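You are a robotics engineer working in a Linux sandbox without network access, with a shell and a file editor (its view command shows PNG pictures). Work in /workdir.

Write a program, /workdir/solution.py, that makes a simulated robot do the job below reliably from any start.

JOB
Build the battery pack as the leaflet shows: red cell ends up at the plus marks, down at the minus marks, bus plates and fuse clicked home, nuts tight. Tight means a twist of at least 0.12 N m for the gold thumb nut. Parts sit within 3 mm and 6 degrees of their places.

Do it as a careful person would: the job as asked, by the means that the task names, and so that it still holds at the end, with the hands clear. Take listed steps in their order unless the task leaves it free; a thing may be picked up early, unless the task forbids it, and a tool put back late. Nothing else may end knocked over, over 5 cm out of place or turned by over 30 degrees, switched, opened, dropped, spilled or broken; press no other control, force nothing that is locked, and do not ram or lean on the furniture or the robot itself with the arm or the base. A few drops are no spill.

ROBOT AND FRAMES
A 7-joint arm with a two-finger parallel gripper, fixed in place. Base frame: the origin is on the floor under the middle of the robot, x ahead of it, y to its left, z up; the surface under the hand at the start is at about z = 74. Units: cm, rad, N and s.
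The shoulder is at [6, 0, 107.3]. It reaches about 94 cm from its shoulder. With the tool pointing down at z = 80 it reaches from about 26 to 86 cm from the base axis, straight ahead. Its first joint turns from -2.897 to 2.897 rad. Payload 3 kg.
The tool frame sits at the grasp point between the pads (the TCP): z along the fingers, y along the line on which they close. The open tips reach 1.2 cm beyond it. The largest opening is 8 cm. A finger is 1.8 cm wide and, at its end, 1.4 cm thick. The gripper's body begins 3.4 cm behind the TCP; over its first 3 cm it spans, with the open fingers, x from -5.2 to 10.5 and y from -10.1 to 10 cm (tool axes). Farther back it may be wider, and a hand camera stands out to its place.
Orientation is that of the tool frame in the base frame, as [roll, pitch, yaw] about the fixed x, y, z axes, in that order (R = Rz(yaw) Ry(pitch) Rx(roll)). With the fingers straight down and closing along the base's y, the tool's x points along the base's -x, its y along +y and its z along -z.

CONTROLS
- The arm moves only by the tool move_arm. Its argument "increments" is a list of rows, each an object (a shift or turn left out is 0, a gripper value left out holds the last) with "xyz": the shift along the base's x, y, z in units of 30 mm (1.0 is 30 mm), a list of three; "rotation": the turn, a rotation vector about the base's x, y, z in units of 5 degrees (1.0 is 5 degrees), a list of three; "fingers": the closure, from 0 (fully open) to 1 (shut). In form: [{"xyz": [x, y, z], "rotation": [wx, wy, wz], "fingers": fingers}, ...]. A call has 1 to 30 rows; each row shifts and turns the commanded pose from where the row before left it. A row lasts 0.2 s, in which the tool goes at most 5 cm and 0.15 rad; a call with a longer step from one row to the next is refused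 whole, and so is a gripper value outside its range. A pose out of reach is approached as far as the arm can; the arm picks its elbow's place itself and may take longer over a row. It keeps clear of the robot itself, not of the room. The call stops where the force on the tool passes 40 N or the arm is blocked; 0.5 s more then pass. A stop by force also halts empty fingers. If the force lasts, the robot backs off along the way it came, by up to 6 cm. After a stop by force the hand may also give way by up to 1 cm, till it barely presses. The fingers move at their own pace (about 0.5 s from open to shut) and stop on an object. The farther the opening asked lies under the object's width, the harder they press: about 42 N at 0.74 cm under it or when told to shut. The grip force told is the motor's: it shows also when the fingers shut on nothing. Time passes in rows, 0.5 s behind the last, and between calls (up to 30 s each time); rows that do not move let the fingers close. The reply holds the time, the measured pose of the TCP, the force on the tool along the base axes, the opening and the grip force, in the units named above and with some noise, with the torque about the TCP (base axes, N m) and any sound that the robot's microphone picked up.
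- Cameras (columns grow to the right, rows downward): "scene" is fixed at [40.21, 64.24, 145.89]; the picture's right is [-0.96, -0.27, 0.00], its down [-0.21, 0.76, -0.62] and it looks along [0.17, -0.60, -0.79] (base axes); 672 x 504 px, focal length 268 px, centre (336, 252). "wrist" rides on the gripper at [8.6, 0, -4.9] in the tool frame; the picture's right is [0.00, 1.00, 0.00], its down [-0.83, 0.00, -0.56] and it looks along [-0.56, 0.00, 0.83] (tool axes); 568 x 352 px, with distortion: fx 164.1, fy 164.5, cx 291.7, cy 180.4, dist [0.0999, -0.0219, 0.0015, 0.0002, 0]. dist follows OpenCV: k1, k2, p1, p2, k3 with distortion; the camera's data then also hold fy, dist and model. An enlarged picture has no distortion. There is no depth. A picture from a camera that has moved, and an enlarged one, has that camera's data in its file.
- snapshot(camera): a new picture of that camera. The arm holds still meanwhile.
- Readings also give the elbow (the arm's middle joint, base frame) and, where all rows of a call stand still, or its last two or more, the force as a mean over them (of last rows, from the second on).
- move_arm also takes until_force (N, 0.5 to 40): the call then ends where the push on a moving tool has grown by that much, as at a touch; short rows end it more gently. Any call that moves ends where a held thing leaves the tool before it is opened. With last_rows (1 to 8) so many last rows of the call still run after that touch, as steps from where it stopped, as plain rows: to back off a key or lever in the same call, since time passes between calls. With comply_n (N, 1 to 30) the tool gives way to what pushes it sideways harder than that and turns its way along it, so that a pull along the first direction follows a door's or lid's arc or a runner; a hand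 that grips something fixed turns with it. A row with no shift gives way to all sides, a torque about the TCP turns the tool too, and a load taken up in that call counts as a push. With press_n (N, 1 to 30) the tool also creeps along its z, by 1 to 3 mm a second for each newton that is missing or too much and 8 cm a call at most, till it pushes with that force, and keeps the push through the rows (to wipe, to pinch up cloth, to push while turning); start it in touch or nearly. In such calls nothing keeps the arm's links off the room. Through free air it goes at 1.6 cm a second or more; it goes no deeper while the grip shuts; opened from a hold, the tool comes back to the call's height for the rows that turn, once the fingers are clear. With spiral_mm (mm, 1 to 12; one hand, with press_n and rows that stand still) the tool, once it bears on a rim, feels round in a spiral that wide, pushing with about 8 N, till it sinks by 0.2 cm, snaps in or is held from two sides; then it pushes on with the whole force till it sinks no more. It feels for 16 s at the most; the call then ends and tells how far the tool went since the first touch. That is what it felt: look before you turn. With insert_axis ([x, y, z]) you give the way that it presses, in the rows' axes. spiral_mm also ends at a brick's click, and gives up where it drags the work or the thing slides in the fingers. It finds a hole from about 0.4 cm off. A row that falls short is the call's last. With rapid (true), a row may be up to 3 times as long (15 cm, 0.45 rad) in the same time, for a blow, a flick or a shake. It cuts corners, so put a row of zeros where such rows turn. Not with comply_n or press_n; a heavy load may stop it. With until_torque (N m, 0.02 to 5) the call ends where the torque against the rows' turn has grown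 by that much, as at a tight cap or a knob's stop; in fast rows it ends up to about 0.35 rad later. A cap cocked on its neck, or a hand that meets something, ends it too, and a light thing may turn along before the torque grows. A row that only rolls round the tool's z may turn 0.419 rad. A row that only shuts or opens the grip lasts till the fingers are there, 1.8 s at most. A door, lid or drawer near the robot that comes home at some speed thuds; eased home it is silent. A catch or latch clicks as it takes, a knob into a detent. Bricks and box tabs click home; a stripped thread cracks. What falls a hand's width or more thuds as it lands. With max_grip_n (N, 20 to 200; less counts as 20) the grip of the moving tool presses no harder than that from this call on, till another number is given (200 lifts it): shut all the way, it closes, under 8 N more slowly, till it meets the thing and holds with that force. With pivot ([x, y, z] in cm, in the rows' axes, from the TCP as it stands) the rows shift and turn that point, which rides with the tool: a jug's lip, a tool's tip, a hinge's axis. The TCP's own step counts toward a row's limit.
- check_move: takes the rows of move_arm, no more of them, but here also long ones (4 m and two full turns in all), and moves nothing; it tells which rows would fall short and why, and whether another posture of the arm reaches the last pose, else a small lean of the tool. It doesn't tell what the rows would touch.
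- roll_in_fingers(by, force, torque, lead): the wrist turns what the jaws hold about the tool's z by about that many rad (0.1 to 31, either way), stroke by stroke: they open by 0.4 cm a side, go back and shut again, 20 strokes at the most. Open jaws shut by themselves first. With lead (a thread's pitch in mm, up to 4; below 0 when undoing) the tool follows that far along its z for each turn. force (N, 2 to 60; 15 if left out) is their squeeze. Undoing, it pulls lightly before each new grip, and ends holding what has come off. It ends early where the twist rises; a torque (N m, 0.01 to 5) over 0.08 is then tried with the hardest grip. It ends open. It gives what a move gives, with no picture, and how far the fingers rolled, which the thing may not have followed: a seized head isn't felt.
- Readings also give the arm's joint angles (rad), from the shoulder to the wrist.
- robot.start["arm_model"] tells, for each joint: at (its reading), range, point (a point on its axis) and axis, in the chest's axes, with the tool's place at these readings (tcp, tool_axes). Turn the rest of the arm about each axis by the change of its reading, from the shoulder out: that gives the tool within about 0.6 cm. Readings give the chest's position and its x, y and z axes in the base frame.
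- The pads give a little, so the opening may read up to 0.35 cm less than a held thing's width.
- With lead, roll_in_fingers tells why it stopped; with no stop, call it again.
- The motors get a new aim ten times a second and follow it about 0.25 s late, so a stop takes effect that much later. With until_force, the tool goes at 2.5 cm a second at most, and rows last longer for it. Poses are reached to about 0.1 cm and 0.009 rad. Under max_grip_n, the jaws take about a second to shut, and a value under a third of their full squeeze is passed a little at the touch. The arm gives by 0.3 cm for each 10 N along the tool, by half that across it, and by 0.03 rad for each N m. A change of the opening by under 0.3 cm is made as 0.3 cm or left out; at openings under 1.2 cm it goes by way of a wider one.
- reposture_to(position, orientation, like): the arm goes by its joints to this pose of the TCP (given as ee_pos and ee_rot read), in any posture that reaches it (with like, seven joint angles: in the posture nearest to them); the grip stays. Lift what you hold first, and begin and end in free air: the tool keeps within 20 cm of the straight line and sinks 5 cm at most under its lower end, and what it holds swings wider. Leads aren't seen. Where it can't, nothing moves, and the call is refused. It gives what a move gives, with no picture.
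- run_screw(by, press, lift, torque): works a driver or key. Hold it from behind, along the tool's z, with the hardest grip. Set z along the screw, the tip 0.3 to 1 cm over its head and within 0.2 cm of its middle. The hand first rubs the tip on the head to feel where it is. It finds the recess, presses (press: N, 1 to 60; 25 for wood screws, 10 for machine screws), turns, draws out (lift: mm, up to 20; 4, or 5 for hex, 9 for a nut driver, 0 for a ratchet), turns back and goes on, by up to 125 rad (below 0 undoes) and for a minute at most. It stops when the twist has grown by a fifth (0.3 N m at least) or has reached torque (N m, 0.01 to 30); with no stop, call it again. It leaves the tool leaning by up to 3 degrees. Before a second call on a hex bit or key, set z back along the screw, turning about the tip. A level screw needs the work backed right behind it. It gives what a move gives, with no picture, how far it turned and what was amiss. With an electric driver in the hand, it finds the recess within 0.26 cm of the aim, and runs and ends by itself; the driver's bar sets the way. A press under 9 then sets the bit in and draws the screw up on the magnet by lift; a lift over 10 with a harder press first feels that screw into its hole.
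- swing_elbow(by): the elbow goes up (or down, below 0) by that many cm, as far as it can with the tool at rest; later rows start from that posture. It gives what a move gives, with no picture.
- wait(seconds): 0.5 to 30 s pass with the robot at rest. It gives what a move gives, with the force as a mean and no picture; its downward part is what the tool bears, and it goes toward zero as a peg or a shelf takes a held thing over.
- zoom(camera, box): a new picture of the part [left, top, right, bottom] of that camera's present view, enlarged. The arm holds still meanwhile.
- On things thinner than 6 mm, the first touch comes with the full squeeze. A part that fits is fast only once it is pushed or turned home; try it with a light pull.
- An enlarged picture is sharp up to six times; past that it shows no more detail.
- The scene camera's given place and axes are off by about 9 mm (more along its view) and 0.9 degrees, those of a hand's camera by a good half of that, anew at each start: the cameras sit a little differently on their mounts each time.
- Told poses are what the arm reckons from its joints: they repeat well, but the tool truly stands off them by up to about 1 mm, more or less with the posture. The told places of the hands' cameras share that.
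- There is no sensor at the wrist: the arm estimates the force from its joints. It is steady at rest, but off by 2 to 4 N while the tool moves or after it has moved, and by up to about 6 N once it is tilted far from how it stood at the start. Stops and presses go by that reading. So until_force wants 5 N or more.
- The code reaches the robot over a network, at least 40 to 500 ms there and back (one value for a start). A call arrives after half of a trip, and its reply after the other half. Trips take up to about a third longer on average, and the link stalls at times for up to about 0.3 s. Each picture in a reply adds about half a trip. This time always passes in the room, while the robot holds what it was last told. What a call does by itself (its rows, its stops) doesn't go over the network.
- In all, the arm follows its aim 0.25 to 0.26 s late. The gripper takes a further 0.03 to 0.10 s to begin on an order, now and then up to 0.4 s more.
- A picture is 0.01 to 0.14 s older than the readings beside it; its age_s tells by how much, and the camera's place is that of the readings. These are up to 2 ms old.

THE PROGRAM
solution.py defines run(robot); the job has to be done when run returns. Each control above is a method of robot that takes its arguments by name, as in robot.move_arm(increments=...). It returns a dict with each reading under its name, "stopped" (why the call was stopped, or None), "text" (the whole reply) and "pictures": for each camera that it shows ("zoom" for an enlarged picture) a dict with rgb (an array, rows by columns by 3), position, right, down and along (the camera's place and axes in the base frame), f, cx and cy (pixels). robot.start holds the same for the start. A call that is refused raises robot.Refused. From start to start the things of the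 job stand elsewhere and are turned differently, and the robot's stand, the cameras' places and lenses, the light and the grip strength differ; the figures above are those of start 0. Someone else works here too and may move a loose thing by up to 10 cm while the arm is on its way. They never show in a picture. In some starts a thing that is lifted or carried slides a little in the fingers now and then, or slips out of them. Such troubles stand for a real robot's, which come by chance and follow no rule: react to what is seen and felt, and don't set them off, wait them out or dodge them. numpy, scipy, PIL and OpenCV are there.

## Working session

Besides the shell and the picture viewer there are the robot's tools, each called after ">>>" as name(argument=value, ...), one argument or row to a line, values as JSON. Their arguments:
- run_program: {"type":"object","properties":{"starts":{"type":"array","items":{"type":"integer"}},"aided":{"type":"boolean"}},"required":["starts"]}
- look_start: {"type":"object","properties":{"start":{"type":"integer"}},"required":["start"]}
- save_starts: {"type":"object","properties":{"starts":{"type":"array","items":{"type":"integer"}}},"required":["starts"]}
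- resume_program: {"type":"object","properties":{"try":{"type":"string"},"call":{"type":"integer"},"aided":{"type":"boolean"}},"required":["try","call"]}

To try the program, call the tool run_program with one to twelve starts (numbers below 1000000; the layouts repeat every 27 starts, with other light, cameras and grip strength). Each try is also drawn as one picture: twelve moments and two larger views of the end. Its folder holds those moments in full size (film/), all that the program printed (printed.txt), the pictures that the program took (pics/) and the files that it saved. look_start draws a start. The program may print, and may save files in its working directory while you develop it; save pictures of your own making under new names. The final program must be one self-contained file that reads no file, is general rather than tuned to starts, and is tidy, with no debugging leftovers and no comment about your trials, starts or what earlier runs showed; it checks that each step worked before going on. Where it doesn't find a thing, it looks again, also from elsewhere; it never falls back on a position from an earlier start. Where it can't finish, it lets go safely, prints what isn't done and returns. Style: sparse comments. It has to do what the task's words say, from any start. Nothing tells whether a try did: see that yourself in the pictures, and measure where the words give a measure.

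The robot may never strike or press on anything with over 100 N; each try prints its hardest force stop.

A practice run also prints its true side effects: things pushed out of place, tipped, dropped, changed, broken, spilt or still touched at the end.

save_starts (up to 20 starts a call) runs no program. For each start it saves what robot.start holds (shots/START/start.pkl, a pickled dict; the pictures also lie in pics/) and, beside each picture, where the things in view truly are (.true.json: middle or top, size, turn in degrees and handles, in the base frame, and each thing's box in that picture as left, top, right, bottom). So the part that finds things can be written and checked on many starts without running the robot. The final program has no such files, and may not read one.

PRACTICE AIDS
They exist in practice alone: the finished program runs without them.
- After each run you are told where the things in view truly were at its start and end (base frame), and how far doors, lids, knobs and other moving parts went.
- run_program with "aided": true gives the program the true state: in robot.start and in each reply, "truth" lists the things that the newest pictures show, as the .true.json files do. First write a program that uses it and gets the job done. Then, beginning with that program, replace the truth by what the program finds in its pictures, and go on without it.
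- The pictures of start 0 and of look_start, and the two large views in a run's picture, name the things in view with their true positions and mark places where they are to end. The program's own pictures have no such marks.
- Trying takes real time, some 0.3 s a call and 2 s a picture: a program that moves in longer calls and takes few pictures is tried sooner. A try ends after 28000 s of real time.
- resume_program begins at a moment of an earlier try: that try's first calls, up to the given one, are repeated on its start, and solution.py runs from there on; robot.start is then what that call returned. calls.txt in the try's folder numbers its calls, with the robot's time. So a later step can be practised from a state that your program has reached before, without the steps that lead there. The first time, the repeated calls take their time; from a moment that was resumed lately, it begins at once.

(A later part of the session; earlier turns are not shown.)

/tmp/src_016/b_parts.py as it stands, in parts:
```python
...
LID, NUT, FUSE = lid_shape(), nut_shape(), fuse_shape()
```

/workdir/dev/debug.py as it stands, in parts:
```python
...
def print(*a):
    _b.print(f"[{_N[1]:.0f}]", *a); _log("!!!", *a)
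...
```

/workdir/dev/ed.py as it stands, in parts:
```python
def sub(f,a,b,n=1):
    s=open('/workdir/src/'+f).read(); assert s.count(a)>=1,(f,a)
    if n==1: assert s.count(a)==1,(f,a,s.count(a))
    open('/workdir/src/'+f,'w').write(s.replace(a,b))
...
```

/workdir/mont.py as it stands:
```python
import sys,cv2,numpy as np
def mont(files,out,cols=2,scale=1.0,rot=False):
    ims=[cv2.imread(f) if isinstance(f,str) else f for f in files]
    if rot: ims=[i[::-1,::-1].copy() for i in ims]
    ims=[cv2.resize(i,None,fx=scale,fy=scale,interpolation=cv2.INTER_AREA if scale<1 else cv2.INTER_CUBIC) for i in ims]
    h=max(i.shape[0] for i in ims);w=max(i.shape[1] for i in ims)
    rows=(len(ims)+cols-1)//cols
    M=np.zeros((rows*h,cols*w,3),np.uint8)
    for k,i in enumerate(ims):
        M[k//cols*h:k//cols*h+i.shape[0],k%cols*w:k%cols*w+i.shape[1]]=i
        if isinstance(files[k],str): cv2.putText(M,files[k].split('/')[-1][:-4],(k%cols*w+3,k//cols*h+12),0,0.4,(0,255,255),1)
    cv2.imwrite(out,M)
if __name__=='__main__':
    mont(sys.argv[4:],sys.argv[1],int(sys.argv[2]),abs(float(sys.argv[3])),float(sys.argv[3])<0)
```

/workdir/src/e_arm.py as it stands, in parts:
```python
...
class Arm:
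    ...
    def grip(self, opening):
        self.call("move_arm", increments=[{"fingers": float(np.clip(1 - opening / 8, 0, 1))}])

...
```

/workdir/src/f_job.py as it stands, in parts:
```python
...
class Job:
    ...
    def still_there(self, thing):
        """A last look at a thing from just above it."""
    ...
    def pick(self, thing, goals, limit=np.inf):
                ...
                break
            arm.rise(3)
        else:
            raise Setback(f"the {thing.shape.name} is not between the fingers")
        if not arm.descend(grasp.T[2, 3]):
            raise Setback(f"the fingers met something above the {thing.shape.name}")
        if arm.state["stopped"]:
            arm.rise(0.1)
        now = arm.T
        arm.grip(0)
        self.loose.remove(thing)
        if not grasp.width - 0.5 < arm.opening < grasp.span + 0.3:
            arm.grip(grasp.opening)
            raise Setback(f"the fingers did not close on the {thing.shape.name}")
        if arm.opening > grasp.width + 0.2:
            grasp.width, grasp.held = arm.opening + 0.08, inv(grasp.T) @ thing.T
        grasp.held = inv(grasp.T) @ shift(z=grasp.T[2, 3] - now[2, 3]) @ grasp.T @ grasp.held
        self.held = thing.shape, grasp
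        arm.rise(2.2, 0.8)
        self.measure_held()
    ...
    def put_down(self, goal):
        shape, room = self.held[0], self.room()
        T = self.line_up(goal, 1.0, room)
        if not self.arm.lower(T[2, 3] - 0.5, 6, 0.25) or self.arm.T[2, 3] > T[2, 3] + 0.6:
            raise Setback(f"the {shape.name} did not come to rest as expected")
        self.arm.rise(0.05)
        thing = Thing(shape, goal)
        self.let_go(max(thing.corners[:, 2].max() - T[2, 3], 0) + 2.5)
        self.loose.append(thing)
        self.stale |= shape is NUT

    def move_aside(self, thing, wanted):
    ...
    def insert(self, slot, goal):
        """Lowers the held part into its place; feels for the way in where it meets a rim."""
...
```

```bash
cd /workdir && cat src/a_geom.py src/b_parts.py; cat build.sh; cat dev/ld.py
```

```text
"""Builds the battery pack: cells, spacer, bus plates, lid, thumb nuts, fuse.

Lengths are in cm, angles in rad; poses are 4x4 matrices in the base frame.
"""
from contextlib import suppress
from dataclasses import dataclass, field
from itertools import product

import cv2
import numpy as np
from numpy.linalg import inv, norm
from scipy.optimize import least_squares
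from scipy.spatial import ConvexHull
from scipy.spatial.transform import Rotation

PI = np.pi
UP = np.array([0.0, 0.0, 1.0])


# ---------------------------------------------------------------- geometry

def pose(xyz=(0, 0, 0), turn=(0, 0, 0)):
    T = np.eye(4)
    T[:3, :3] = Rotation.from_rotvec(turn).as_matrix()
    T[:3, 3] = xyz
    return T


def shift(x=0.0, y=0.0, z=0.0):
    return pose((x, y, z))


def spin(x=0.0, y=0.0, z=0.0):
    return pose(turn=(x, y, z))


def place(T, points):
    return np.asarray(points, float) @ T[:3, :3].T + T[:3, 3]


def rotvec(T):
    return Rotation.from_matrix(T[:3, :3]).as_rotvec()


def unit(v):
    return v / (norm(v) + 1e-12)


def heading(v):
    return np.arctan2(v[1], v[0])


def tilt(T):
    return np.arccos(np.clip(T[2, 2], -1, 1))


def apart(A, B):
    return norm(A[:2, 3] - B[:2, 3])


def ring(x, y, r, n=12):
    a = (np.arange(n) + 0.5) * 2 * PI / n
    return np.c_[x + r * np.cos(a), y + r * np.sin(a)]


def rect(x, y, hx, hy):
    return np.array([(x - hx, y - hy), (x + hx, y - hy), (x + hx, y + hy), (x - hx, y + hy)])


def level(xy, z):
    xy = np.asarray(xy, float)
    return np.c_[xy, np.full(len(xy), z)]


def lattice(hx, hy, nx, ny):
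    return np.array(list(product(np.linspace(-hx, hx, nx), np.linspace(-hy, hy, ny))))


class Solid:
    """The convex hull of some corners."""

    def __init__(self, corners):
        self.corners = np.asarray(corners, float)
        self.planes = np.unique(ConvexHull(self.corners).equations.round(5), axis=0)

    def hides(self, points, eye, margin):
        start = points @ self.planes[:, :3].T + self.planes[:, 3] - margin
        rate = (eye - points) @ self.planes[:, :3].T
        t = -start / np.where(abs(rate) < 1e-9, 1e-9, rate)
        enter = np.where(rate <= -1e-9, t, 0).max(1)
        leave = np.where(rate > -1e-9, t, 1).min(1)
        return leave > enter


def prism(outline, z0, z1):
    return Solid(np.vstack([level(outline, z0), level(outline, z1)]))


# An edge is an array of samples, each a point and a direction.

def line(a, b, n):
    a, b = np.array(a, float), np.array(b, float)
    t = (np.arange(n)[:, None] + 0.5) / n
    return np.c_[a + t * (b - a), np.tile((b - a) / norm(b - a), (n, 1))]


def loop(corners, step, trim=0.0):
    sides = []
    for a, b in zip(corners, np.roll(corners, -1, axis=0)):
        cut = (b - a) / norm(b - a) * trim
        sides.append(line(a + cut, b - cut, max(1, round(norm(b - a - 2 * cut) / step))))
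    return np.vstack(sides)


def circle(x, y, z, r, n):
    d = ring(0, 0, 1, n)
    return np.c_[level(d * r + (x, y), z), -d[:, 1], d[:, 0], np.zeros(n)]


def flanks(x, y, r, z0, z1, n, eye):
    d = eye[:2] - (x, y)
    angles = heading(d) + np.array([-1, 1]) * np.arccos(min(r / max(norm(d), 1e-6), 1))
    feet = np.c_[x + r * np.cos(angles), y + r * np.sin(angles)]
    return np.vstack([line((*p, z0), (*p, z1), n) for p in feet])


# ---------------------------------------------------------------- the parts

WOOD, GREEN, RED, BLUE, ORANGE, GOLD, PALE, GREY, DIM, BLACK, KNOWN, AROUND = range(12)

COLUMNS = (-3.75, -1.25, 1.25, 3.75)
POCKETS = list(product(COLUMNS, (-1.25, 1.25)))
PEGS = (-2.5, 2.5)
POSTS = (-6.2, 6.2)
SOCKET = -1.0

# Heights over the bench of the holder and of the parts' undersides in the pack.
RIM_Z, POST_Z = 3.96, 10.5
CELL_Z, SPACER_Z, PLATE_Z, LID_Z, NUT_Z, FUSE_Z = 0.9, 6.6, 7.9, 7.8, 9.55, 10.88


@dataclass(eq=False)
class Shape:
    name: str
    solids: list
    edges: list
    probes: list                                  # (colour, points), main colour first
    rods: list = field(default_factory=list)      # (x, y, r, z0, z1, samples)
    rests: list = field(default_factory=lambda: [np.eye(4)])
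    fold: int = 1                                 # symmetry about z; 0 is round

    def __post_init__(self):
        self.corners = np.vstack([s.corners for s in self.solids])
        self.middle = (self.corners.min(0) + self.corners.max(0)) / 2
        self.radius = norm(self.corners - self.middle, axis=1).max()
        self.colours = [colour for colour, _ in self.probes]

    def outline(self, eye):
        return np.vstack(self.edges + [flanks(*rod, eye) for rod in self.rods])


@dataclass(eq=False)
class Thing:
    shape: Shape
    T: np.ndarray

    @property
    def middle(self):
        return place(self.T, self.shape.middle)

    @property
    def corners(self):
        return place(self.T, self.shape.corners)


def jig_shape():
    solids = [prism(rect(0, 0, 9.0, 3.8), 0, 0.4)]
    solids += [prism(rect(0, s * 2.95, 4.2, 0.25), 0, 1.2) for s in (-1, 1)]
    solids += [prism(rect(s * 7.45, 0, 0.3, 1.0), 0, 1.2) for s in (-1, 1)]
    return Shape("jig", solids, [loop(level(rect(0, 0, 8.985, 3.786), 0.4), 0.9)],
                 [(GREY, level(loop(level(rect(0, 0, 8.5, 3.4), 0), 1.5)[:, :2], 0.4))], fold=2)


def holder_shape():
    solids = [prism(rect(0, 0, 5.15, 2.65), 0, RIM_Z), prism(rect(0, 0, 7.1, 1.2), 0, 1.8)]
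    edges = [loop(level(rect(0, 0, 5.152, 2.651), RIM_Z), 0.65)]
    edges += [circle(x, y, RIM_Z, 1.215, 14) for x, y in POCKETS]
    for x, y in product(COLUMNS, (-2.688, 2.688)):
        edges.append(loop(np.insert(rect(x, 2.795, 0.912, 0.965), 1, y, axis=1), 0.6))
    rods = []
    for x in POSTS:
        solids += [prism(ring(x, 0, 0.47), 0, SPACER_Z), prism(ring(x, 0, 0.27), 0, POST_Z)]
        rods += [(x, 0, 0.45, 3.0, 6.3, 6), (x, 0, 0.24, 7.0, 10.1, 8)]
    probes = [(BLACK, level(lattice(4.9, 2.4, 9, 5), RIM_Z)), JIG.probes[0],
              (WOOD, loop(level(rect(0, 0, 9.8, 4.6), 0), 3)[:, :3])]
    return Shape("holder", solids, edges, probes, rods, fold=2)


def tray_shape():
    rings = list(product((-7.2, -2.4, 2.4, 7.2), (-2.4, 2.4)))
    solids = [prism(rect(0, 0, 9.4, 4.6), 0, 0.4)] + [prism(ring(x, y, 1.45), 0, 1.8) for x, y in rings]
    return Shape("tray", solids, [loop(level(rect(0, 0, 9.39, 4.59), 0.4), 0.9)],
                 [(GREY, level(lattice(9.1, 4.3, 11, 7), 0.4))], fold=2)


def stand_shape():
    solids = [prism(rect(0, 0, 2.4, 1.2), 0, 0.2), prism(rect(0, 0, 1.8, 0.7), 0, 1.5)]
    edges = [loop(level(rect(0, 0, 2.39, 1.2), 0.2), 0.4), loop(level(rect(0, 0, 1.8, 0.7), 1.5), 0.4, 0.3)]
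    points = np.vstack([level(lattice(2.2, 1.0, 7, 4), 0.2), level(lattice(1.5, 0.5, 5, 2), 1.5)])
    return Shape("fuse stand", solids, edges, [(GREY, points)], fold=2)


def cell_shape():
    edges = [circle(0, 0, 3.42, 1.04, 20), circle(0, 0, 3.5, 0.49, 10), circle(0, 0, 2.2, 1.05, 20),
             circle(0, 0, -3.48, 1.0, 20), circle(0, 0, -3.5, 0.85, 14)]
    probes = [(GREEN, np.vstack([level(ring(0, 0, 0.8, 6), z) for z in np.linspace(-2.9, 1.1, 7)])),
              (RED, np.vstack([level(ring(0, 0, 0.85, 10), z) for z in (3.0, 3.4)])),
              (GREY, level(ring(0, 0, 0.45, 10), -3.5))]
    rests = [shift(z=3.5), shift(z=3.5) @ spin(x=PI), shift(z=1.04) @ spin(y=PI / 2)]
    return Shape("cell", [prism(ring(0, 0, 1.06, 16), -3.5, 3.5)], edges, probes,
                 [(0, 0, 1.04, -3.3, 2.1, 16), (0, 0, 1.05, 2.3, 3.3, 3)], rests, 0)


def eared_slab(hx, hy, top):
    """The solids and edges that spacer and lid have in common."""
    ear = np.array([(5.3, 1.3), (5.6, 1.3), (6.85, 0.87), (7.1, 0.3)])
    ears = np.vstack([ear * s for s in product((-1, 1), repeat=2)])
    edges = [circle(x, 0, top, 0.293, 10) for x in POSTS]
    for s, z in product((-1, 1), (0, top)):
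        edges.append(line((-hx, s * hy, z), (hx, s * hy, z), 14))
        edges += [line((t * hx, s * 1.4, z), (t * hx, s * hy, z), 4) for t in (-1, 1)]
    for s, t in product((-1, 1), repeat=2):
        edges.append(line((t * 5.6, s * 1.3, top), (t * 6.85, s * 0.87, top), 3))
    return [prism(rect(0, 0, hx, hy), 0, top), prism(ears, 0, top)], edges


def spacer_shape():
    solids, edges = eared_slab(5.15, 2.645, 1.2)
    solids += [prism(rect(x, 0, 0.28, 0.28), 1.2, 1.85) for x in PEGS]
    edges += [circle(x, y, 1.2, 1.1, 12) for x, y in POCKETS]
    webs = np.vstack([lattice(4.95, 2.4, 5, 3), lattice(5.6, 0.9, 2, 2), lattice(6.7, 0.45, 2, 2)])
    return Shape("spacer", solids, edges,
                 [(GREY, np.vstack([level(webs, 1.2)] * 2 + [level(lattice(4.95, 2.45, 5, 2), 0.2)]))], fold=2)


def lid_shape():
    solids, edges = eared_slab(5.2, 2.62, 1.78)
    solids += [prism(rect(SOCKET, 0, 1.8, 0.69), 1.78, 3.08), prism(rect(2.6, 0, 0.4, 0.78), 1.78, 3.35)]
    edges += [loop(level(rect(SOCKET, 0, 1.8, 0.69), z), 0.35, 0.3) for z in (1.78, 3.08)]
    edges += [loop(level(rect(SOCKET + x, 0, 0.475, 0.125), 3.08), 0.2, 0.05) for x in (-0.83, 0.83)]
    edges += [loop(level(rect(2.6, 0, 0.4, 0.78), z), 0.35, 0.2) for z in (1.78, 3.35)]
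    top = np.vstack([lattice(4.9, 2.35, 9, 2), lattice(6.7, 0.45, 2, 2), lattice(4.6, 0.8, 2, 2)])
    probes = [(BLUE, np.vstack([level(top, 1.78), level(lattice(4.9, 2.35, 5, 2), 0.2)])),
              (BLACK, level(lattice(1.4, 0.3, 5, 2) + (SOCKET, 0), 2.7)),
              (GOLD, level(lattice(0.15, 0.4, 2, 3) + (2.6, 0), 2.5))]
    return Shape("lid", solids, edges, probes)


def plate_shape():
    rounded = np.vstack([rect(0, 0, 2.1, 1.7), rect(0, 0, 1.7, 2.1)])
    edges = [loop(level(rect(0, 0, 2.09, 2.09), z), 0.3, 0.6) for z in (0.03, 0.2)]
    edges += [circle(x, y, 0.2, 0.395, 10) for x, y in rect(0, 0, 1.25, 1.25)]
    edges += [loop(level(rect(0, 0, 0.735, 0.735), z), 0.3, 0.1) for z in (0.2, 1.16)]
    probes = [(ORANGE, loop(level(rect(0, 0, 1.88, 1.88), 0.2), 0.45, 0.3)[:, :3]),
              (BLACK, level(lattice(0.5, 0.5, 4, 4), 0.9)),
              (GREY, level(rect(0, 0, 1.25, 1.25), 0.2))]
    return Shape("bus plate", [prism(rounded, 0, 0.2), prism(rect(0, 0, 0.74, 0.74), 0.2, 1.17)],
                 edges, probes, fold=4)


def nut_shape():
    edges = [circle(0, 0, z, r, n) for z, r, n in
             ((1.2, 0.85, 24), (1.2, 0.285, 14), (0.19, 0.85, 24), (0, 0.6, 18), (0, 0.285, 14))]
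    points = np.vstack([level(ring(0, 0, 0.62, 8), z) for z in (0.3, 1.1)])
    solids = [prism(ring(0, 0, 0.87, 16), 0.19, 1.2), prism(ring(0, 0, 0.61, 16), 0, 0.19)]
    rests = [np.eye(4), shift(z=1.2) @ spin(x=PI), shift(-0.6, 0, 0.85) @ spin(y=PI / 2)]
    return Shape("nut", solids, edges, [(GOLD, points)], [(0, 0, 0.87, 0.3, 1.1, 5), (0, 0, 0.6, 0, 0.15, 2)], rests, 0)


def fuse_shape():
    solids = [prism(rect(0, 0, 1.44, 0.44), 0, 2.05)]
    edges = [loop(level(rect(0, 0, 1.425, 0.42), z), 0.25, 0.1) for z in (0, 2.05)]
    edges += [line((x, y, 0.1), (x, y, 1.95), 7) for x, y in rect(0, 0, 1.425, 0.42)]
    for x in (-0.83, 0.83):
        solids.append(prism(rect(x, 0, 0.4, 0.02), -1.25, 0))
        edges += [line((x + s, 0, -0.1), (x + s, 0, -0.9), 5) for s in (-0.42, 0.42)]
        edges.append(line((x - 0.22, 0, -1.25), (x + 0.22, 0, -1.25), 4))
    body = np.array(list(product(np.linspace(-1.25, 1.25, 4), (-0.3, 0.3), (0.2, 1.0, 1.85))))
    blades = np.array(list(product((-0.95, -0.7, 0.7, 0.95), (0,), (-0.6, -1.0))))
    return Shape("fuse", solids, edges, [(ORANGE, body), (GREY, blades)],
                 rests=[shift(0, 0.4, 0.44) @ spin(x=PI / 2)], fold=2)


JIG = jig_shape()
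HOLDER, TRAY, STAND = holder_shape(), tray_shape(), stand_shape()
CELL, SPACER, PLATE = cell_shape(), spacer_shape(), plate_shape()
LID, NUT, FUSE = lid_shape(), nut_shape(), fuse_shape()
#!/bin/sh
cd /workdir
if [ "$1" = final ]; then cat src/[a-z]_*.py | grep -v '^ *DEBUG(' > solution.py; else cat src/[a-z]_*.py dev/debug.py > solution.py; fi
python3 -c "import solution"
import sys,pickle,time
sys.path.insert(0,'/workdir')
import solution as S
from solution import *
class R: pass
def load(run,k):
    d=pickle.load(open(f'/workdir/runs/{run}/state{k}.pkl','rb'))
    r=R(); r.start=pickle.load(open('/workdir/shots/0/start.pkl','rb')); r.check_move=lambda **a:''
    job=Job(r); names={s.name:s for s in (JIG,TRAY,STAND,*STOCK)}
    up=lambda n,T,c: Thing(names[n] if c is None else Shape(n,[Solid(x) for x in c],[],[]),T)
    job.mount,job.wood,job.holder,job.spots,job.stale=d["mount"],d["wood"],Thing(HOLDER,d["holder"]),d["spots"],d["stale"]
    job.fixtures,job.loose=[up(*t) for t in d["fixtures"]],[up(*t) for t in d["loose"]]
    for s in job.slots[:d["k"]]: s.done=True
    return job
def fake(j):
    """Replaces the handling by bookkeeping."""
    j.log=[]
    j.arm.state=dict(j.arm.state); j.arm.reaches=lambda r:True
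    def pick(thing,goals,limit=np.inf):
        j.arm.state['ee_pos']=list(j.holder.T[:3,3]+(-10,0,25)); j.arm.state['ee_rot']=[PI,0,PI]
        plan=j.choose(thing,goals,j.room(thing),limit)
        if not plan: return None
        c,g,T,goal=plan; j.loose.remove(thing); j.held=thing.shape,g
        loc=lambda T: place(inv(j.holder.T),T[:3,3])[:2].round().astype(int).tolist()
        j.last=f"{thing.shape.name}{loc(thing.T)}z{thing.T[2,2]:.0f} {g.cost:.1f}/{c:.1f} L{np.degrees(np.arcsin(g.T[2,0])):.0f}>{loc(goal)}z{goal[2,2]:.0f}"
        return goal
    def put_down(goal): j.loose.append(Thing(j.held[0],goal)); j.held=None; j.log.append(j.last)
    def insert(slot,goal): j.held=None; slot.done=True
    def recover(): raise SystemError
    j.pick,j.put_down,j.insert,j.finish,j.survey=pick,put_down,insert,lambda s:True,lambda wide=False:None
    j.recover=recover; j.stale=False
def play(j,prepare=True):
    fake(j); t0=time.time()
    try:
        if prepare: j.prepare(); j.log.append('|')
        j.assemble()
    except SystemError: pass
    left=[s.name for s in j.slots if not s.done]
    return ('FAIL '+left[0] if left else 'ok'),round(time.time()-t0),j.log
S._log=lambda *a:None
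S.DEBUG=lambda *a:None
import glob
from rp import load as loadpic
def zooms(run):
    d=f'/workdir/runs/{run}'
    z=[float(c[1]) for c in (l.split() for l in open(d+'/calls.txt')) if c[3]=='zoom']
    return list(zip(z,sorted(glob.glob(d+'/pics/*zoom.png'),key=lambda f:int(f.split('/')[-1].split('_')[0]))))
def resurvey(j,run,t,wide=False):
    Z=[f for tt,f in zooms(run) if tt<t+1][-(18 if wide else 12):]
    views=[]
    for f in Z:
        v=View(loadpic(f),j.wood,j.mount); v.explain(fingers(v.told@inv(CAMERA),8)); views.append(v)
    centre=j.holder.T[:3,3]; ahead=j.holder.T[:3,1]*np.sign(j.holder.T[:2,1]@(centre-SHOULDER)[:2])
    j.read_survey(views,pose(centre,(0,0,heading(ahead))),wide); return views
```

```bash
cd /workdir && cat dev/o.sh; ls runs | tail -30; cat runs/020_start37/printed.txt; grep -n "fuse" runs/020_start37/log.txt | cut -c1-220 | head -60
```

```text
#!/bin/sh
python3 /workdir/dev/odd.py "$@" | sed -E "s/'the tool went since the first touch: (\[[^]]*\])'.*/went \1/; s/, fuse stand//; s/ yaw [-0-9.]+//; s/; the commanded pose.*//; s/, 'stopped: the twist at the wrist rose to the torque asked for'/ TIGHT/" | cut -c1-190
015_start3
015_start4
016_start0
016_start5
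016_start8
016_start9
017_start10
017_start13
017_start29
017_start30
017_start6
017_start8
018_start11
018_start12
018_start33
018_start35
018_start40
018_start7
019_start33
019_start35
019_start36
019_start62
020_start27
020_start28
020_start31
020_start32
020_start34
020_start36
020_start37
020_start38
[1047] fuse: the fuse is no longer where it was seen
[1147] fuse: no fuse in sight
[1304] The pack is built.
3:[79] survey d001 holder [45.31, 48.0, 74.1] yaw -44.9 tilt 0.0 mount [0.02, -0.6, 0.65] ['jig', 'leaflet', 'tray', 'fuse stand'] ['cell[27.5, 70.1, 77.6]t0', 'cell[31.7, 58.0, 78.0]t180', 'cell[41.9, 68.2, 78.0]t180', 
155:[1008] slot 14 fuse [0.8, 0.3, 0.1, 2.0, -0.1, 0.8, 0.1] t 1008.2
156:[1015] relook d072 fuse [69.06, 42.08, 74.54] yaw 177.0 tilt 90.0 d [0.02, 0.11, 0.0] sup 0.69 col 1.21
158:[1019] near d073 fuse [69.06, 42.05, 74.54] yaw 176.2 tilt 90.0 d [-0.0, -0.03, 0.0] sup 0.49 col 1.00
162:[1047] relook d076 fuse [27.95, 43.56, 74.54] yaw 134.2 tilt 90.0 d [0.0, 0.0, 0.0] sup 0.00 col 0.00
163:!!! fuse: the fuse is no longer where it was seen
164:[1088] survey d077 holder [45.36, 47.95, 74.1] yaw -45.8 tilt 0.0 mount [0.02, -0.6, 0.65] ['jig', 'tray', 'fuse stand', 'leaflet'] []
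166:[1147] survey d078 holder [45.36, 47.95, 74.1] yaw -45.8 tilt 0.0 mount [0.02, -0.6, 0.65] ['jig', 'tray', 'fuse stand', 'leaflet', 'leaflet'] []
167:!!! fuse: no fuse in sight
168:[1190] survey d079 holder [45.36, 47.95, 74.1] yaw -45.8 tilt 0.0 mount [0.02, -0.6, 0.65] ['jig', 'tray', 'fuse stand', 'leaflet'] []
169:[1249] survey d080 holder [45.36, 47.95, 74.1] yaw -45.8 tilt 0.0 mount [0.02, -0.6, 0.65] ['jig', 'tray', 'fuse stand', 'leaflet', 'leaflet'] ['fuse[-5.6, 65.4, 74.5]t93']
172:[1263] relook d081 fuse [-5.79, 65.27, 74.48] yaw 39.9 tilt 92.7 d [0.09, 0.15, 0.0] sup 0.71 col 1.12
174:[1269] near d082 fuse [-5.76, 65.21, 74.48] yaw 39.3 tilt 92.7 d [0.03, -0.07, 0.0] sup 0.64 col 1.00
```

```bash
cd /workdir && cat dev/debug.py; sed -n 318,340p src/f_job.py
```

```text
_N = [0, 0.0, 999]
import builtins as _b
def _log(*a):
    with open("log.txt", "a") as f: _b.print(*a, file=f)
def print(*a):
    _b.print(f"[{_N[1]:.0f}]", *a); _log("!!!", *a)
def _draw(view, things, others=()):
    im = np.ascontiguousarray(((view.image / 16) ** 2 - 4).clip(0, 255).astype(np.uint8)[:, :, ::-1])
    for t in things:
        if not t.shape.edges: continue
        E = view.edge_samples(t, list(others) + [o for o in things if o is not t and o.shape.edges])
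        _, _, off, found = view.match(t.T, E, 3)
        for p, ok in zip(view.project(place(t.T, E[:, :3])), found & (abs(off) < 1.6)):
            cv2.circle(im, tuple(np.int32(p * 16)), 14, (255, 255, 0) if ok else (255, 0, 255), -1, cv2.LINE_AA, 4)
    return im[::-1, ::-1]
def _save(tag, im):
    _N[0] += 1; name = f"d{_N[0]:03d}_{tag}.jpg"; cv2.imwrite(name, im, [cv2.IMWRITE_JPEG_QUALITY, 88]); return name[:4]
def _r(x, n=2): return np.round(np.asarray(x, float), n).tolist()
def _p(T): return f"{_r(T[:3, 3])} yaw {np.degrees(heading(T[:2, 0] if abs(T[2, 2]) > .7 else T[:2, 2])):.1f} tilt {np.degrees(tilt(T)):.1f}"
def _t(T): p = to_polar(T); return f"{_r(T[:3, 3], 1)} turn {np.degrees(p[3]):.0f} lean {np.degrees(np.arcsin(T[2, 0])):.0f}"
def DEBUG(tag, *a):
    if tag in ("move_arm", "roll_in_fingers", "reposture_to"):
        st, args = a; _N[1] = st["t"]; _N[2] = min(_N[2], st["elbow"][2])
        if tag == "reposture_to": _log("   [ reposture", st["joint angles"], "lowest elbow", _N[2])
        skip = ('t', 'ee_pos', 'ee_rot', 'force', 'mean force', 'torque', 'gripper_width', 'grasp_force', 'joint angles', 'elbow', 'chest position', 'chest axes', 'stops so far', "joints allow a turn about the tool's z of")
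        extra = [l[:150] for l in st['text'].split('\n') if l.split(':')[0] not in skip]
        extra = ["touch" if "changed by as much as was asked" in e else e for e in extra]
        if extra: _log(f"   [{st['t']:.0f}] z {st['ee_pos'][2]} w {st['gripper_width']} F {st['force']}", extra)
        return
    if tag == "slot":
        import pickle
        job, slot = a; k = job.slots.index(slot)
        pk = lambda t: (t.shape.name, t.T, [s.corners for s in t.shape.solids] if not t.shape.edges else None)
        pickle.dump(dict(k=k, mount=job.mount, wood=job.wood, lens=job.lens, holder=job.holder.T, fixtures=[pk(t) for t in job.fixtures],
                         loose=[pk(t) for t in job.loose], spots=job.spots, stale=job.stale), open(f"state{k}.pkl", "wb"))
        out = k, slot.name, _r(job.arm.state["joint angles"], 1), "t", job.arm.state["t"]
    elif tag == "survey":
        job, views = a; things = job.things()
        ims = [_draw(v, things) for v in views]; ims += [ims[0] * 0] * (-len(ims) % 4)
        name = _save(tag, np.vstack([np.hstack(ims[k:k + 4]) for k in range(0, len(ims), 4)]))
        out = name, "holder", _p(job.holder.T), "mount", _r(job.mount[:3, 3]), [t.shape.name for t in job.fixtures], [f"{t.shape.name}{_r(t.middle, 1)}t{np.degrees(tilt(t.T)):.0f}" for t in job.loose]
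    elif tag in ("relook", "near"):
        view, fitted, support, merit, thing, others = a
        out = _save(tag, _draw(view, [fitted], others)), fitted.shape.name, _p(fitted.T), "d", _r(fitted.middle - thing.middle), f"sup {support:.2f} col {merit:.2f}"
    elif tag == "held":
        view, fitted, support, T, grasp, others = a; new = inv(T) @ fitted.T; m = fitted.shape.middle
        out = _save(tag, _draw(view, [fitted], others)), "d", _r(place(new, m) - place(grasp.held, m)), _r(np.degrees(rotvec(new @ inv(grasp.held))), 1), f"sup {support:.2f}"
    elif tag == "pack":
        view, fitted, support, old, others = a; d = inv(old.T) @ fitted.T
        out = "d", _r(d[:3, 3]), _r(np.degrees(rotvec(d)[2])), f"sup {support:.2f}"
    elif tag == "part":
        view, found, support, off, others, agree = a
        out = _save(tag, _draw(view, [found], others)), _r(off), f"sup {support:.2f} tilt {np.degrees(tilt(found.T)):.1f}", agree
    elif tag == "plan":
        thing, (cost, grasp, T, goal) = a
        out = f"cost {grasp.cost:.1f}/{cost:.1f} w {grasp.width} open {grasp.opening:.1f}", _t(grasp.T), "->", _t(T)
    else:
        out = [_r(x) if isinstance(x, (float, np.ndarray)) else x for x in a]
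    _log(f"[{_N[1]:.0f}]", tag, *out)

import os as _os
if _os.path.exists("/workdir/dev/resume.txt"):
    def run(robot):
        import pickle
        d = pickle.load(open(open("/workdir/dev/resume.txt").read().strip(), "rb"))
        robot.start.setdefault("pictures", {})["wrist"] = d["lens"]
        job = Job(robot)
        names = {s.name: s for s in (JIG, TRAY, STAND, *STOCK)}
        up = lambda n, T, c: Thing(names[n] if c is None else Shape(n, [Solid(x) for x in c], [], []), T)
        job.mount, job.wood, job.holder, job.spots, job.stale = d["mount"], d["wood"], Thing(HOLDER, d["holder"]), d["spots"], d["stale"]
        job.fixtures, job.loose = [up(*t) for t in d["fixtures"]], [up(*t) for t in d["loose"]]
        for s in job.slots[:d["k"]]: s.done = True
        job.assemble()
        print([s.name for s in job.slots if not s.done])
        def refit(guess, reaches=wide, across=0.02, twist=0.005 * long):
            return refine(guess, [view], (across, 0.01, 0.1, twist, 0.02, twist), others, frame, reaches)

        for guess, reaches, across in product(guesses, (wide[3:], wide), (0, 0.02)):
            fit = refit(guess, reaches, across)
            strayed = 0 if long else abs((fit[0].middle - thing.middle) @ frame[:3, 0])
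            fits.append((fit, fit[1] - min(1.5 * strayed, 0.2) - 0.03 * (guess is not thing)))
        fitted, support = retried(max(fits, key=support_of)[0], 0.6, frame, (0.3, 0, 0.4, 0, 0.3, 0), refit)
        twisted = retried(refit(fitted, twist=0.02), 0.6, frame, (0.3, 0, 0.4, 0.1, 0.3, 0.1), lambda t: refit(t, twist=0.02))
        if twisted[1] > support + 0.1:
            fitted, support = twisted
        if shape is FUSE:
            # Seen face on, its depth shows poorly; the grasp tells it better unless it has slid.
            kept = refine(thing, [view], (0.05, 0, 0.1, 0, 0.02, 0), others, thing.T, wide[2:])
            if kept[1] > max(support - 0.22, 0.55):
                fitted, support = kept
        DEBUG("held", view, fitted, support, T, grasp, others)
        if support > 0.55:
            grasp.held = inv(T) @ fitted.T
        return support > 0.55

    def view_pack(self, turn):
        """A picture of the pack from one side, and what may hide it there."""
```

```bash
cd /workdir && sed -n 150,185p runs/020_start37/log.txt | cut -c1-260; ls runs/020_start37/*.jpg | tail -16; grep -n "" runs/020_start37/calls.txt | awk '$2>1005 && $2<1050' | cut -c1-160
```

```text
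   [964] z 85.22 w 2.75 F [2.2, 3.6, 1.1] ['fingers rolled: 18.85', 'strokes: 7']
   [1001] z 85.28 w 2.68 F [0.1, 3.6, 0.5] ['fingers rolled: 5.568', 'strokes: 4', 'stopped: the twist at the wrist rose to the torque asked for']
[1001] tight 0.41
[1008] pack d [0.0, 0.05, 0.0] -0.57 sup 0.91
[1008] part d071 [-0.01, -0.02, 0.02] sup 0.97 tilt 2.8 True
[1008] slot 14 fuse [0.8, 0.3, 0.1, 2.0, -0.1, 0.8, 0.1] t 1008.2
[1015] relook d072 fuse [69.06, 42.08, 74.54] yaw 177.0 tilt 90.0 d [0.02, 0.11, 0.0] sup 0.69 col 1.21
[1015] plan cost 4.2/9.2 w 3.3 open 4.6 [68.7, 42.1, 75.4] turn 53 lean -0 -> [27.7, 43.8, 75.4] turn -19 lean -0
[1019] near d073 fuse [69.06, 42.05, 74.54] yaw 176.2 tilt 90.0 d [-0.0, -0.03, 0.0] sup 0.49 col 1.00
[1024] held d074 d [0.19, -0.0, -0.36] [0.0, -4.2, 0.0] sup 0.74
[1032] held d075 d [-0.01, -0.06, -0.0] [0.0, 0.0, -0.4] sup 0.64
   [1036] z 75.35 w 3.2 F [0.8, 2.6, 1.6] ['touch']
[1047] relook d076 fuse [27.95, 43.56, 74.54] yaw 134.2 tilt 90.0 d [0.0, 0.0, 0.0] sup 0.00 col 0.00
!!! fuse: the fuse is no longer where it was seen
[1088] survey d077 holder [45.36, 47.95, 74.1] yaw -45.8 tilt 0.0 mount [0.02, -0.6, 0.65] ['jig', 'tray', 'fuse stand', 'leaflet'] []
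   [1108] z 99.04 w 7.99 F [0.8, 2.4, -0.4] ['heard: thud']
[1147] survey d078 holder [45.36, 47.95, 74.1] yaw -45.8 tilt 0.0 mount [0.02, -0.6, 0.65] ['jig', 'tray', 'fuse stand', 'leaflet', 'leaflet'] []
!!! fuse: no fuse in sight
[1190] survey d079 holder [45.36, 47.95, 74.1] yaw -45.8 tilt 0.0 mount [0.02, -0.6, 0.65] ['jig', 'tray', 'fuse stand', 'leaflet'] []
[1249] survey d080 holder [45.36, 47.95, 74.1] yaw -45.8 tilt 0.0 mount [0.02, -0.6, 0.65] ['jig', 'tray', 'fuse stand', 'leaflet', 'leaflet'] ['fuse[-5.6, 65.4, 74.5]t93']
   [1253] z 105.18 w 7.99 F [-0.1, 2.0, 1.4] ['out of reach, approached as far as the arm can: row 4 (row 4: the arm is stretched; short by 0.8 cm and 0.0 rad)']
   [ reposture [1.463, -0.302, 0.031, 2.374, 0.007, 1.066, -0.01] lowest elbow 114.09
[1263] relook d081 fuse [-5.79, 65.27, 74.48] yaw 39.9 tilt 92.7 d [0.09, 0.15, 0.0] sup 0.71 col 1.12
[1263] plan cost 4.5/10.9 w 2.86 open 4.2 [-4.5, 66.4, 75.7] turn -59 lean 47 -> [43.7, 47.7, 86.6] turn -8 lean -46
[1269] near d082 fuse [-5.76, 65.21, 74.48] yaw 39.3 tilt 92.7 d [0.03, -0.07, 0.0] sup 0.64 col 1.00
[1274] held d083 d [0.05, -0.06, 0.05] [0.9, -0.0, -1.0] sup 0.80
[1281] held d084 d [-0.04, 0.04, -0.04] [-0.8, 0.0, 0.9] sup 0.72
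   [1291] z 87.21 w 2.83 F [1.3, -0.4, 3.3] ['touch']
[1291] in 0.57
   [1296] z 86.62 w 2.83 F [1.9, 1.7, 5.0] ['heard: snap', 'touch']
[1296] pressed -0.02
[1304] pack d [-0.01, 0.01, 0.0] 0.24 sup 0.90
[1304] part d085 [-0.08, -0.1, 0.16] sup 1.00 tilt 2.1 True
!!! The pack is built.
runs/020_start37/d070_held.jpg
runs/020_start37/d071_part.jpg
runs/020_start37/d072_relook.jpg
runs/020_start37/d073_near.jpg
runs/020_start37/d074_held.jpg
runs/020_start37/d075_held.jpg
runs/020_start37/d076_relook.jpg
runs/020_start37/d077_survey.jpg
runs/020_start37/d078_survey.jpg
runs/020_start37/d079_survey.jpg
runs/020_start37/d080_survey.jpg
runs/020_start37/d081_relook.jpg
runs/020_start37/d082_near.jpg
runs/020_start37/d083_held.jpg
runs/020_start37/d084_held.jpg
runs/020_start37/d085_part.jpg
496:496 1008.2 s move_arm
497:497 1008.4 s zoom
498:498 1009.6 s check_move
499:499 1009.8 s check_move
500:500 1010.6 s move_arm
501:501 1010.8 s check_move
502:502 1014.6 s move_arm
503:503 1014.7 s zoom
504:504 1015.6 s check_move
505:505 1015.7 s check_move
506:506 1016.7 s move_arm
507:507 1016.9 s check_move
508:508 1019.1 s move_arm
509:509 1019.2 s zoom
510:510 1020.9 s move_arm
511:511 1022.4 s move_arm
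512:512 1024.2 s move_arm
513:513 1024.3 s zoom
514:514 1024.9 s check_move
515:515 1028.7 s move_arm
516:516 1032.3 s move_arm
517:517 1032.5 s zoom
518:518 1033.6 s move_arm
519:519 1034.6 s move_arm
520:520 1036.4 s move_arm
521:521 1037.2 s move_arm
522:522 1038.2 s move_arm
523:523 1040.1 s move_arm
524:524 1040.6 s check_move
525:525 1040.7 s check_move
526:526 1041.7 s move_arm
527:527 1041.9 s check_move
528:528 1046.9 s move_arm
529:529 1047.0 s zoom
530:530 1048.0 s move_arm
531:531 1049.8 s move_arm
```

```bash
cd /workdir && python3 mont.py /tmp/m.png 3 0.8 runs/020_start37/d07[2-6]*.jpg
```

```text
(no output)
```

View /tmp/m.png

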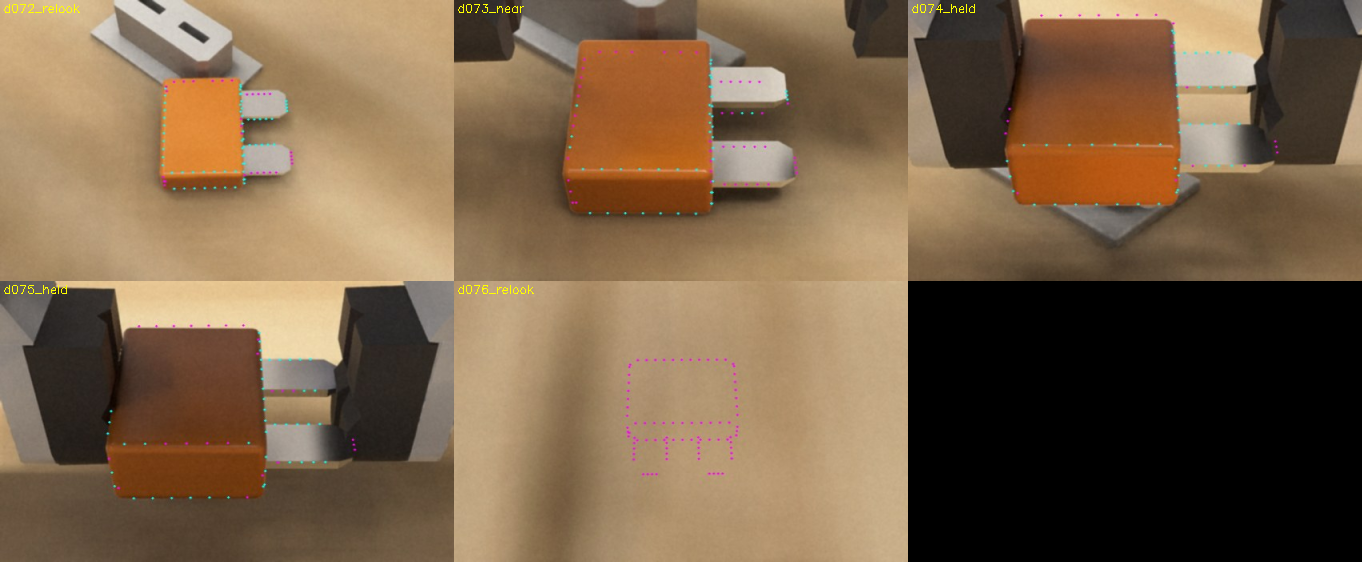

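```bash
cd /workdir && cat dev/ed.py && python3 - <<'E'
import sys; sys.path.insert(0,'dev')
from ed import *
sub('f_job.py','''        now = arm.T
        arm.grip(0)
''','''        now = arm.T
        # Squeezed hard, the tips of the fuse's blades would lodge in a pad.
        arm.grip(grasp.width - 0.2 if thing.shape is FUSE and grasp.width > 3 else 0)
''')
E
./build.sh; echo /workdir/runs/020_start37/state14.pkl > dev/resume.txt
```

```text
def sub(f,a,b,n=1):
    s=open('/workdir/src/'+f).read(); assert s.count(a)>=1,(f,a)
    if n==1: assert s.count(a)==1,(f,a,s.count(a))
    open('/workdir/src/'+f,'w').write(s.replace(a,b))
def between(f,a,b,new):
    s=open('/workdir/src/'+f).read(); i=s.index(a); j=s.index(b,i+1) if b else len(s)
    open('/workdir/src/'+f,'w').write(s[:i]+new+s[j:])
```

>>> resume_program(
  try="020_start37",
  call=497,
)

```text
start 37: the program ran to its end; ended at 1092 s after 60 calls; force stops 0; side effects: none; picture: runs/021_start37/film.png
truly, at the start (base frame, cm): lithium cell middle [21.3, 61.1, 77.5], turned 36.0 degrees; lithium cell middle [35.1, 61.5, 77.9], turned 135.0 degrees; lithium cell middle [31.7, 64.9, 77.9], turned 135.0 degrees; lithium cell middle [31.7, 58.1, 77.9], turned 135.0 degrees; lithium cell middle [27.4, 70.2, 77.5], turned -15.0 degrees; lithium cell middle [38.5, 64.9, 77.9], turned 135.0 degrees; lithium cell middle [35.1, 68.3, 77.9], turned 135.0 degrees; lithium cell middle [41.9, 68.3, 77.9], turned 135.0 degrees; grey cell spacer middle [50.7, 24.7, 75.0], turned -48.0 degrees; blue pack lid middle [60.7, 32.9, 75.7], turned 102.0 degrees; copper bus plate middle [44.8, 62.0, 74.6], turned 129.0 degrees; copper bus plate middle [50.1, 57.1, 74.6], turned 40.0 degrees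; gold thumb nut middle [56.4, 46.1, 74.6], turned 15.0 degrees; gold thumb nut middle [63.5, 43.7, 74.6], turned 131.0 degrees; orange fuse middle [68.5, 42.1, 74.6], turned -94.0 degrees; cell holder middle [45.3, 48.1, 79.4], turned -45.0 degrees
truly, at the end (base frame, cm): lithium cell middle [45.3, 46.2, 78.4], turned -59.0 degrees; lithium cell middle [41.7, 49.8, 78.4], turned 102.0 degrees; lithium cell middle [47.0, 44.5, 78.4], turned 157.0 degrees; lithium cell middle [43.5, 48.1, 78.4], turned 123.0 degrees; grey cell spacer middle [45.3, 48.0, 81.6], turned -45.0 degrees; blue pack lid middle [45.3, 48.0, 83.5], turned -45.0 degrees; gold thumb nut middle [40.9, 52.5, 84.1], turned -152.0 degrees; gold thumb nut middle [49.6, 43.6, 84.1], turned 131.0 degrees; orange fuse middle [44.6, 48.7, 85.3], turned -45.0 degrees; cell holder middle [45.3, 48.0, 79.4], turned -45.0 degrees; battery pack leaflet middle [70.3, 67.8, 87.3], turned -41.0 degrees
[1092] []
```

```bash
cd /workdir && cut -c1-220 runs/021_start37/log.txt; python3 mont.py /tmp/m.png 3 0.8 runs/021_start37/d00[1-6]*.jpg
```

```text
[0] slot 0 red-up cell at (-3.75, 1.25) [0.8, 0.3, 0.1, 2.0, -0.1, 0.8, 0.1] t 1008.4
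[0] slot 1 red-up cell at (-3.75, -1.25) [0.8, 0.3, 0.1, 2.0, -0.1, 0.8, 0.1] t 1008.4
[0] slot 2 red-up cell at (1.25, 1.25) [0.8, 0.3, 0.1, 2.0, -0.1, 0.8, 0.1] t 1008.4
[0] slot 3 red-up cell at (1.25, -1.25) [0.8, 0.3, 0.1, 2.0, -0.1, 0.8, 0.1] t 1008.4
[0] slot 4 red-down cell at (-1.25, 1.25) [0.8, 0.3, 0.1, 2.0, -0.1, 0.8, 0.1] t 1008.4
[0] slot 5 red-down cell at (-1.25, -1.25) [0.8, 0.3, 0.1, 2.0, -0.1, 0.8, 0.1] t 1008.4
[0] slot 6 red-down cell at (3.75, 1.25) [0.8, 0.3, 0.1, 2.0, -0.1, 0.8, 0.1] t 1008.4
[0] slot 7 red-down cell at (3.75, -1.25) [0.8, 0.3, 0.1, 2.0, -0.1, 0.8, 0.1] t 1008.4
[0] slot 8 spacer [0.8, 0.3, 0.1, 2.0, -0.1, 0.8, 0.1] t 1008.4
[0] slot 9 bus plate 1 [0.8, 0.3, 0.1, 2.0, -0.1, 0.8, 0.1] t 1008.4
[0] slot 10 bus plate 2 [0.8, 0.3, 0.1, 2.0, -0.1, 0.8, 0.1] t 1008.4
[0] slot 11 lid [0.8, 0.3, 0.1, 2.0, -0.1, 0.8, 0.1] t 1008.4
[0] slot 12 nut 1 [0.8, 0.3, 0.1, 2.0, -0.1, 0.8, 0.1] t 1008.4
[0] slot 13 nut 2 [0.8, 0.3, 0.1, 2.0, -0.1, 0.8, 0.1] t 1008.4
[0] slot 14 fuse [0.8, 0.3, 0.1, 2.0, -0.1, 0.8, 0.1] t 1008.4
[1015] relook d001 fuse [69.06, 42.02, 74.54] yaw 176.9 tilt 90.0 d [0.01, 0.05, 0.0] sup 0.69 col 1.21
[1015] plan cost 19.2/24.4 w 3.3 open 4.6 [68.7, 42.0, 75.4] turn 53 lean -0 -> [38.8, 32.7, 75.4] turn -1 lean -0
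[1020] near d002 fuse [69.07, 42.12, 74.54] yaw 176.9 tilt 90.0 d [0.02, 0.1, 0.0] sup 0.57 col 1.00
[1024] held d003 d [0.12, -0.0, -0.3] [-0.0, -4.3, -0.0] sup 0.71
[1031] held d004 d [-0.08, -0.04, -0.01] [0.1, -0.0, -1.1] sup 0.71
   [1037] z 75.35 w 3.26 F [0.5, 1.5, 1.9] ['touch']
[1048] relook d005 fuse [39.07, 32.37, 74.54] yaw 134.2 tilt 90.0 d [-0.03, -0.06, 0.0] sup 0.76 col 1.16
[1048] plan cost 3.5/6.1 w 2.86 open 4.2 [37.9, 33.6, 75.9] turn 88 lean 52 -> [45.6, 49.6, 86.7] turn 173 lean -38
[1054] near d006 fuse [39.03, 32.42, 74.54] yaw 133.9 tilt 90.0 d [-0.04, 0.05, 0.0] sup 0.80 col 1.00
[1058] held d007 d [-0.05, 0.04, -0.06] [-0.5, 0.0, 0.4] sup 0.83
[1066] held d008 d [0.01, -0.05, 0.02] [-0.1, -0.0, 0.0] sup 0.75
   [1072] z 87.28 w 2.83 F [-1.8, 4.0, -1.3] ['touch']
[1072] in 0.66
   [1078] z 85.96 w 2.83 F [-2.7, 4.5, 26.3] ['heard: snap']
[1078] pressed -0.66
[1092] pack d [-0.02, -0.0, 0.0] 0.47 sup 0.91
[1092] part d009 [-0.06, -0.1, 0.15] sup 0.98 tilt 1.6 True
!!! []
```

View /tmp/m.png

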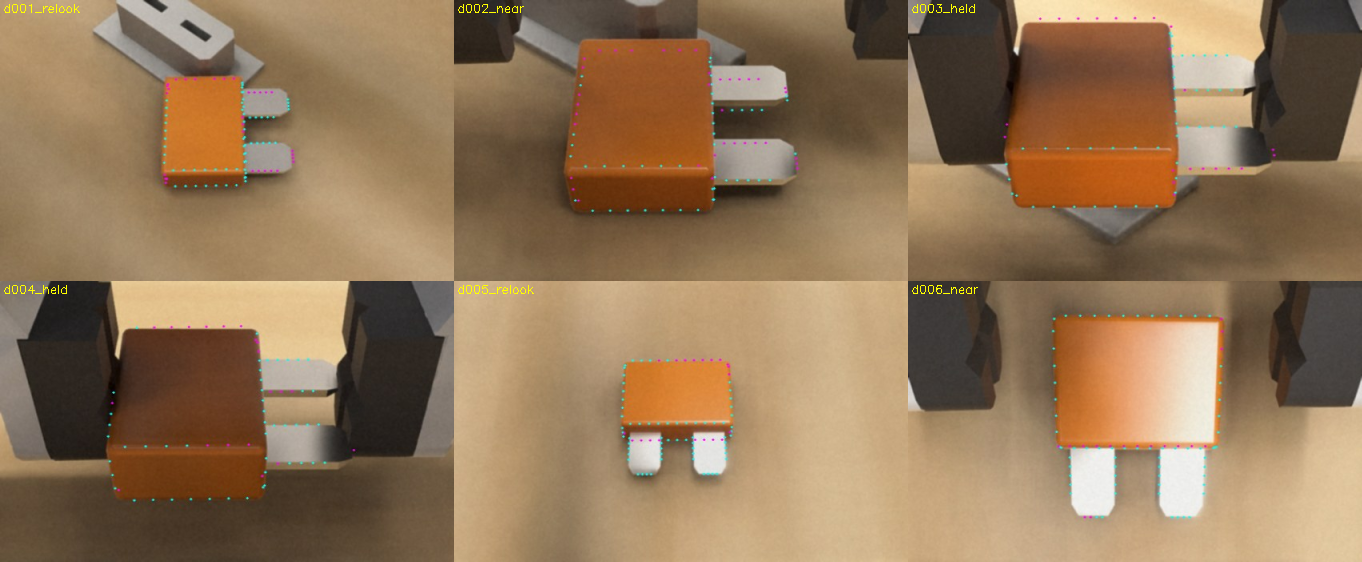

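```bash
cd /workdir && rm dev/resume.txt && python3 - <<'E'
import sys; sys.path.insert(0,'dev')
from ed import *
sub('f_job.py','''        self.stale |= shape is NUT
''','''        self.stale |= shape is NUT or not self.still_there(thing)
''')
E
./build.sh; grep -n survey runs/020_start28/log.txt | cut -c1-700 | head -3; python3 -c "
import cv2
im=cv2.imread('runs/020_start28/d001_survey.jpg'); print(im.shape); cv2.imwrite('/tmp/m.png',cv2.resize(im,None,fx=0.7,fy=0.7,interpolation=cv2.INTER_AREA))"
```

```text
3:[85] survey d001 holder [55.99, 6.95, 74.0] yaw -90.0 tilt 0.0 mount [-0.24, 0.09, -0.3] ['jig', 'leaflet', 'tray', 'fuse stand'] ['cell[60.4, 16.9, 77.5]t0', 'cell[53.5, 23.6, 78.0]t180', 'cell[67.9, 23.6, 77.9]t180', 'cell[58.3, 39.7, 77.5]t0', 'cell[58.2, 23.6, 77.9]t1', 'cell[49.0, 35.3, 77.5]t0', 'cell[58.2, 28.4, 78.0]t180', 'cell[63.1, 28.4, 77.9]t180', 'lid[67.0, -18.8, 75.7]t0', 'bus plate[64.8, 9.5, 74.6]t0', 'bus plate[71.8, 16.7, 74.6]t0', 'fuse[66.1, -1.4, 74.4]t90', 'spacer[87.0, -8.3, 74.9]t0', 'nut[62.5, -6.0, 74.6]t0', 'nut[61.5, -0.6, 74.6]t0']
81:[494] survey d042 holder [56.06, 7.02, 74.0] yaw -89.9 tilt 0.0 mount [-0.24, 0.09, -0.3] ['jig', 'tray', 'fuse stand', 'leaflet'] ['lid[67.0, -18.8, 75.7]t0', 'bus plate[64.8, 9.5, 74.6]t0', 'bus plate[71.8, 16.7, 74.6]t0', 'fuse[66.1, -1.4, 74.4]t90', 'spacer[40.2, -3.6, 74.9]t0', 'nut[62.5, -6.0, 74.6]t0', 'nut[61.5, -0.6, 74.6]t0']
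147:[970] survey d071 holder [55.96, 6.87, 74.0] yaw -90.8 tilt 0.0 mount [-0.24, 0.09, -0.3] ['jig', 'tray', 'fuse stand', 'leaflet'] ['fuse[66.1, -1.4, 74.4]t90', 'nut[65.9, -13.0, 74.6]t0']
(1053, 2272, 3)
```

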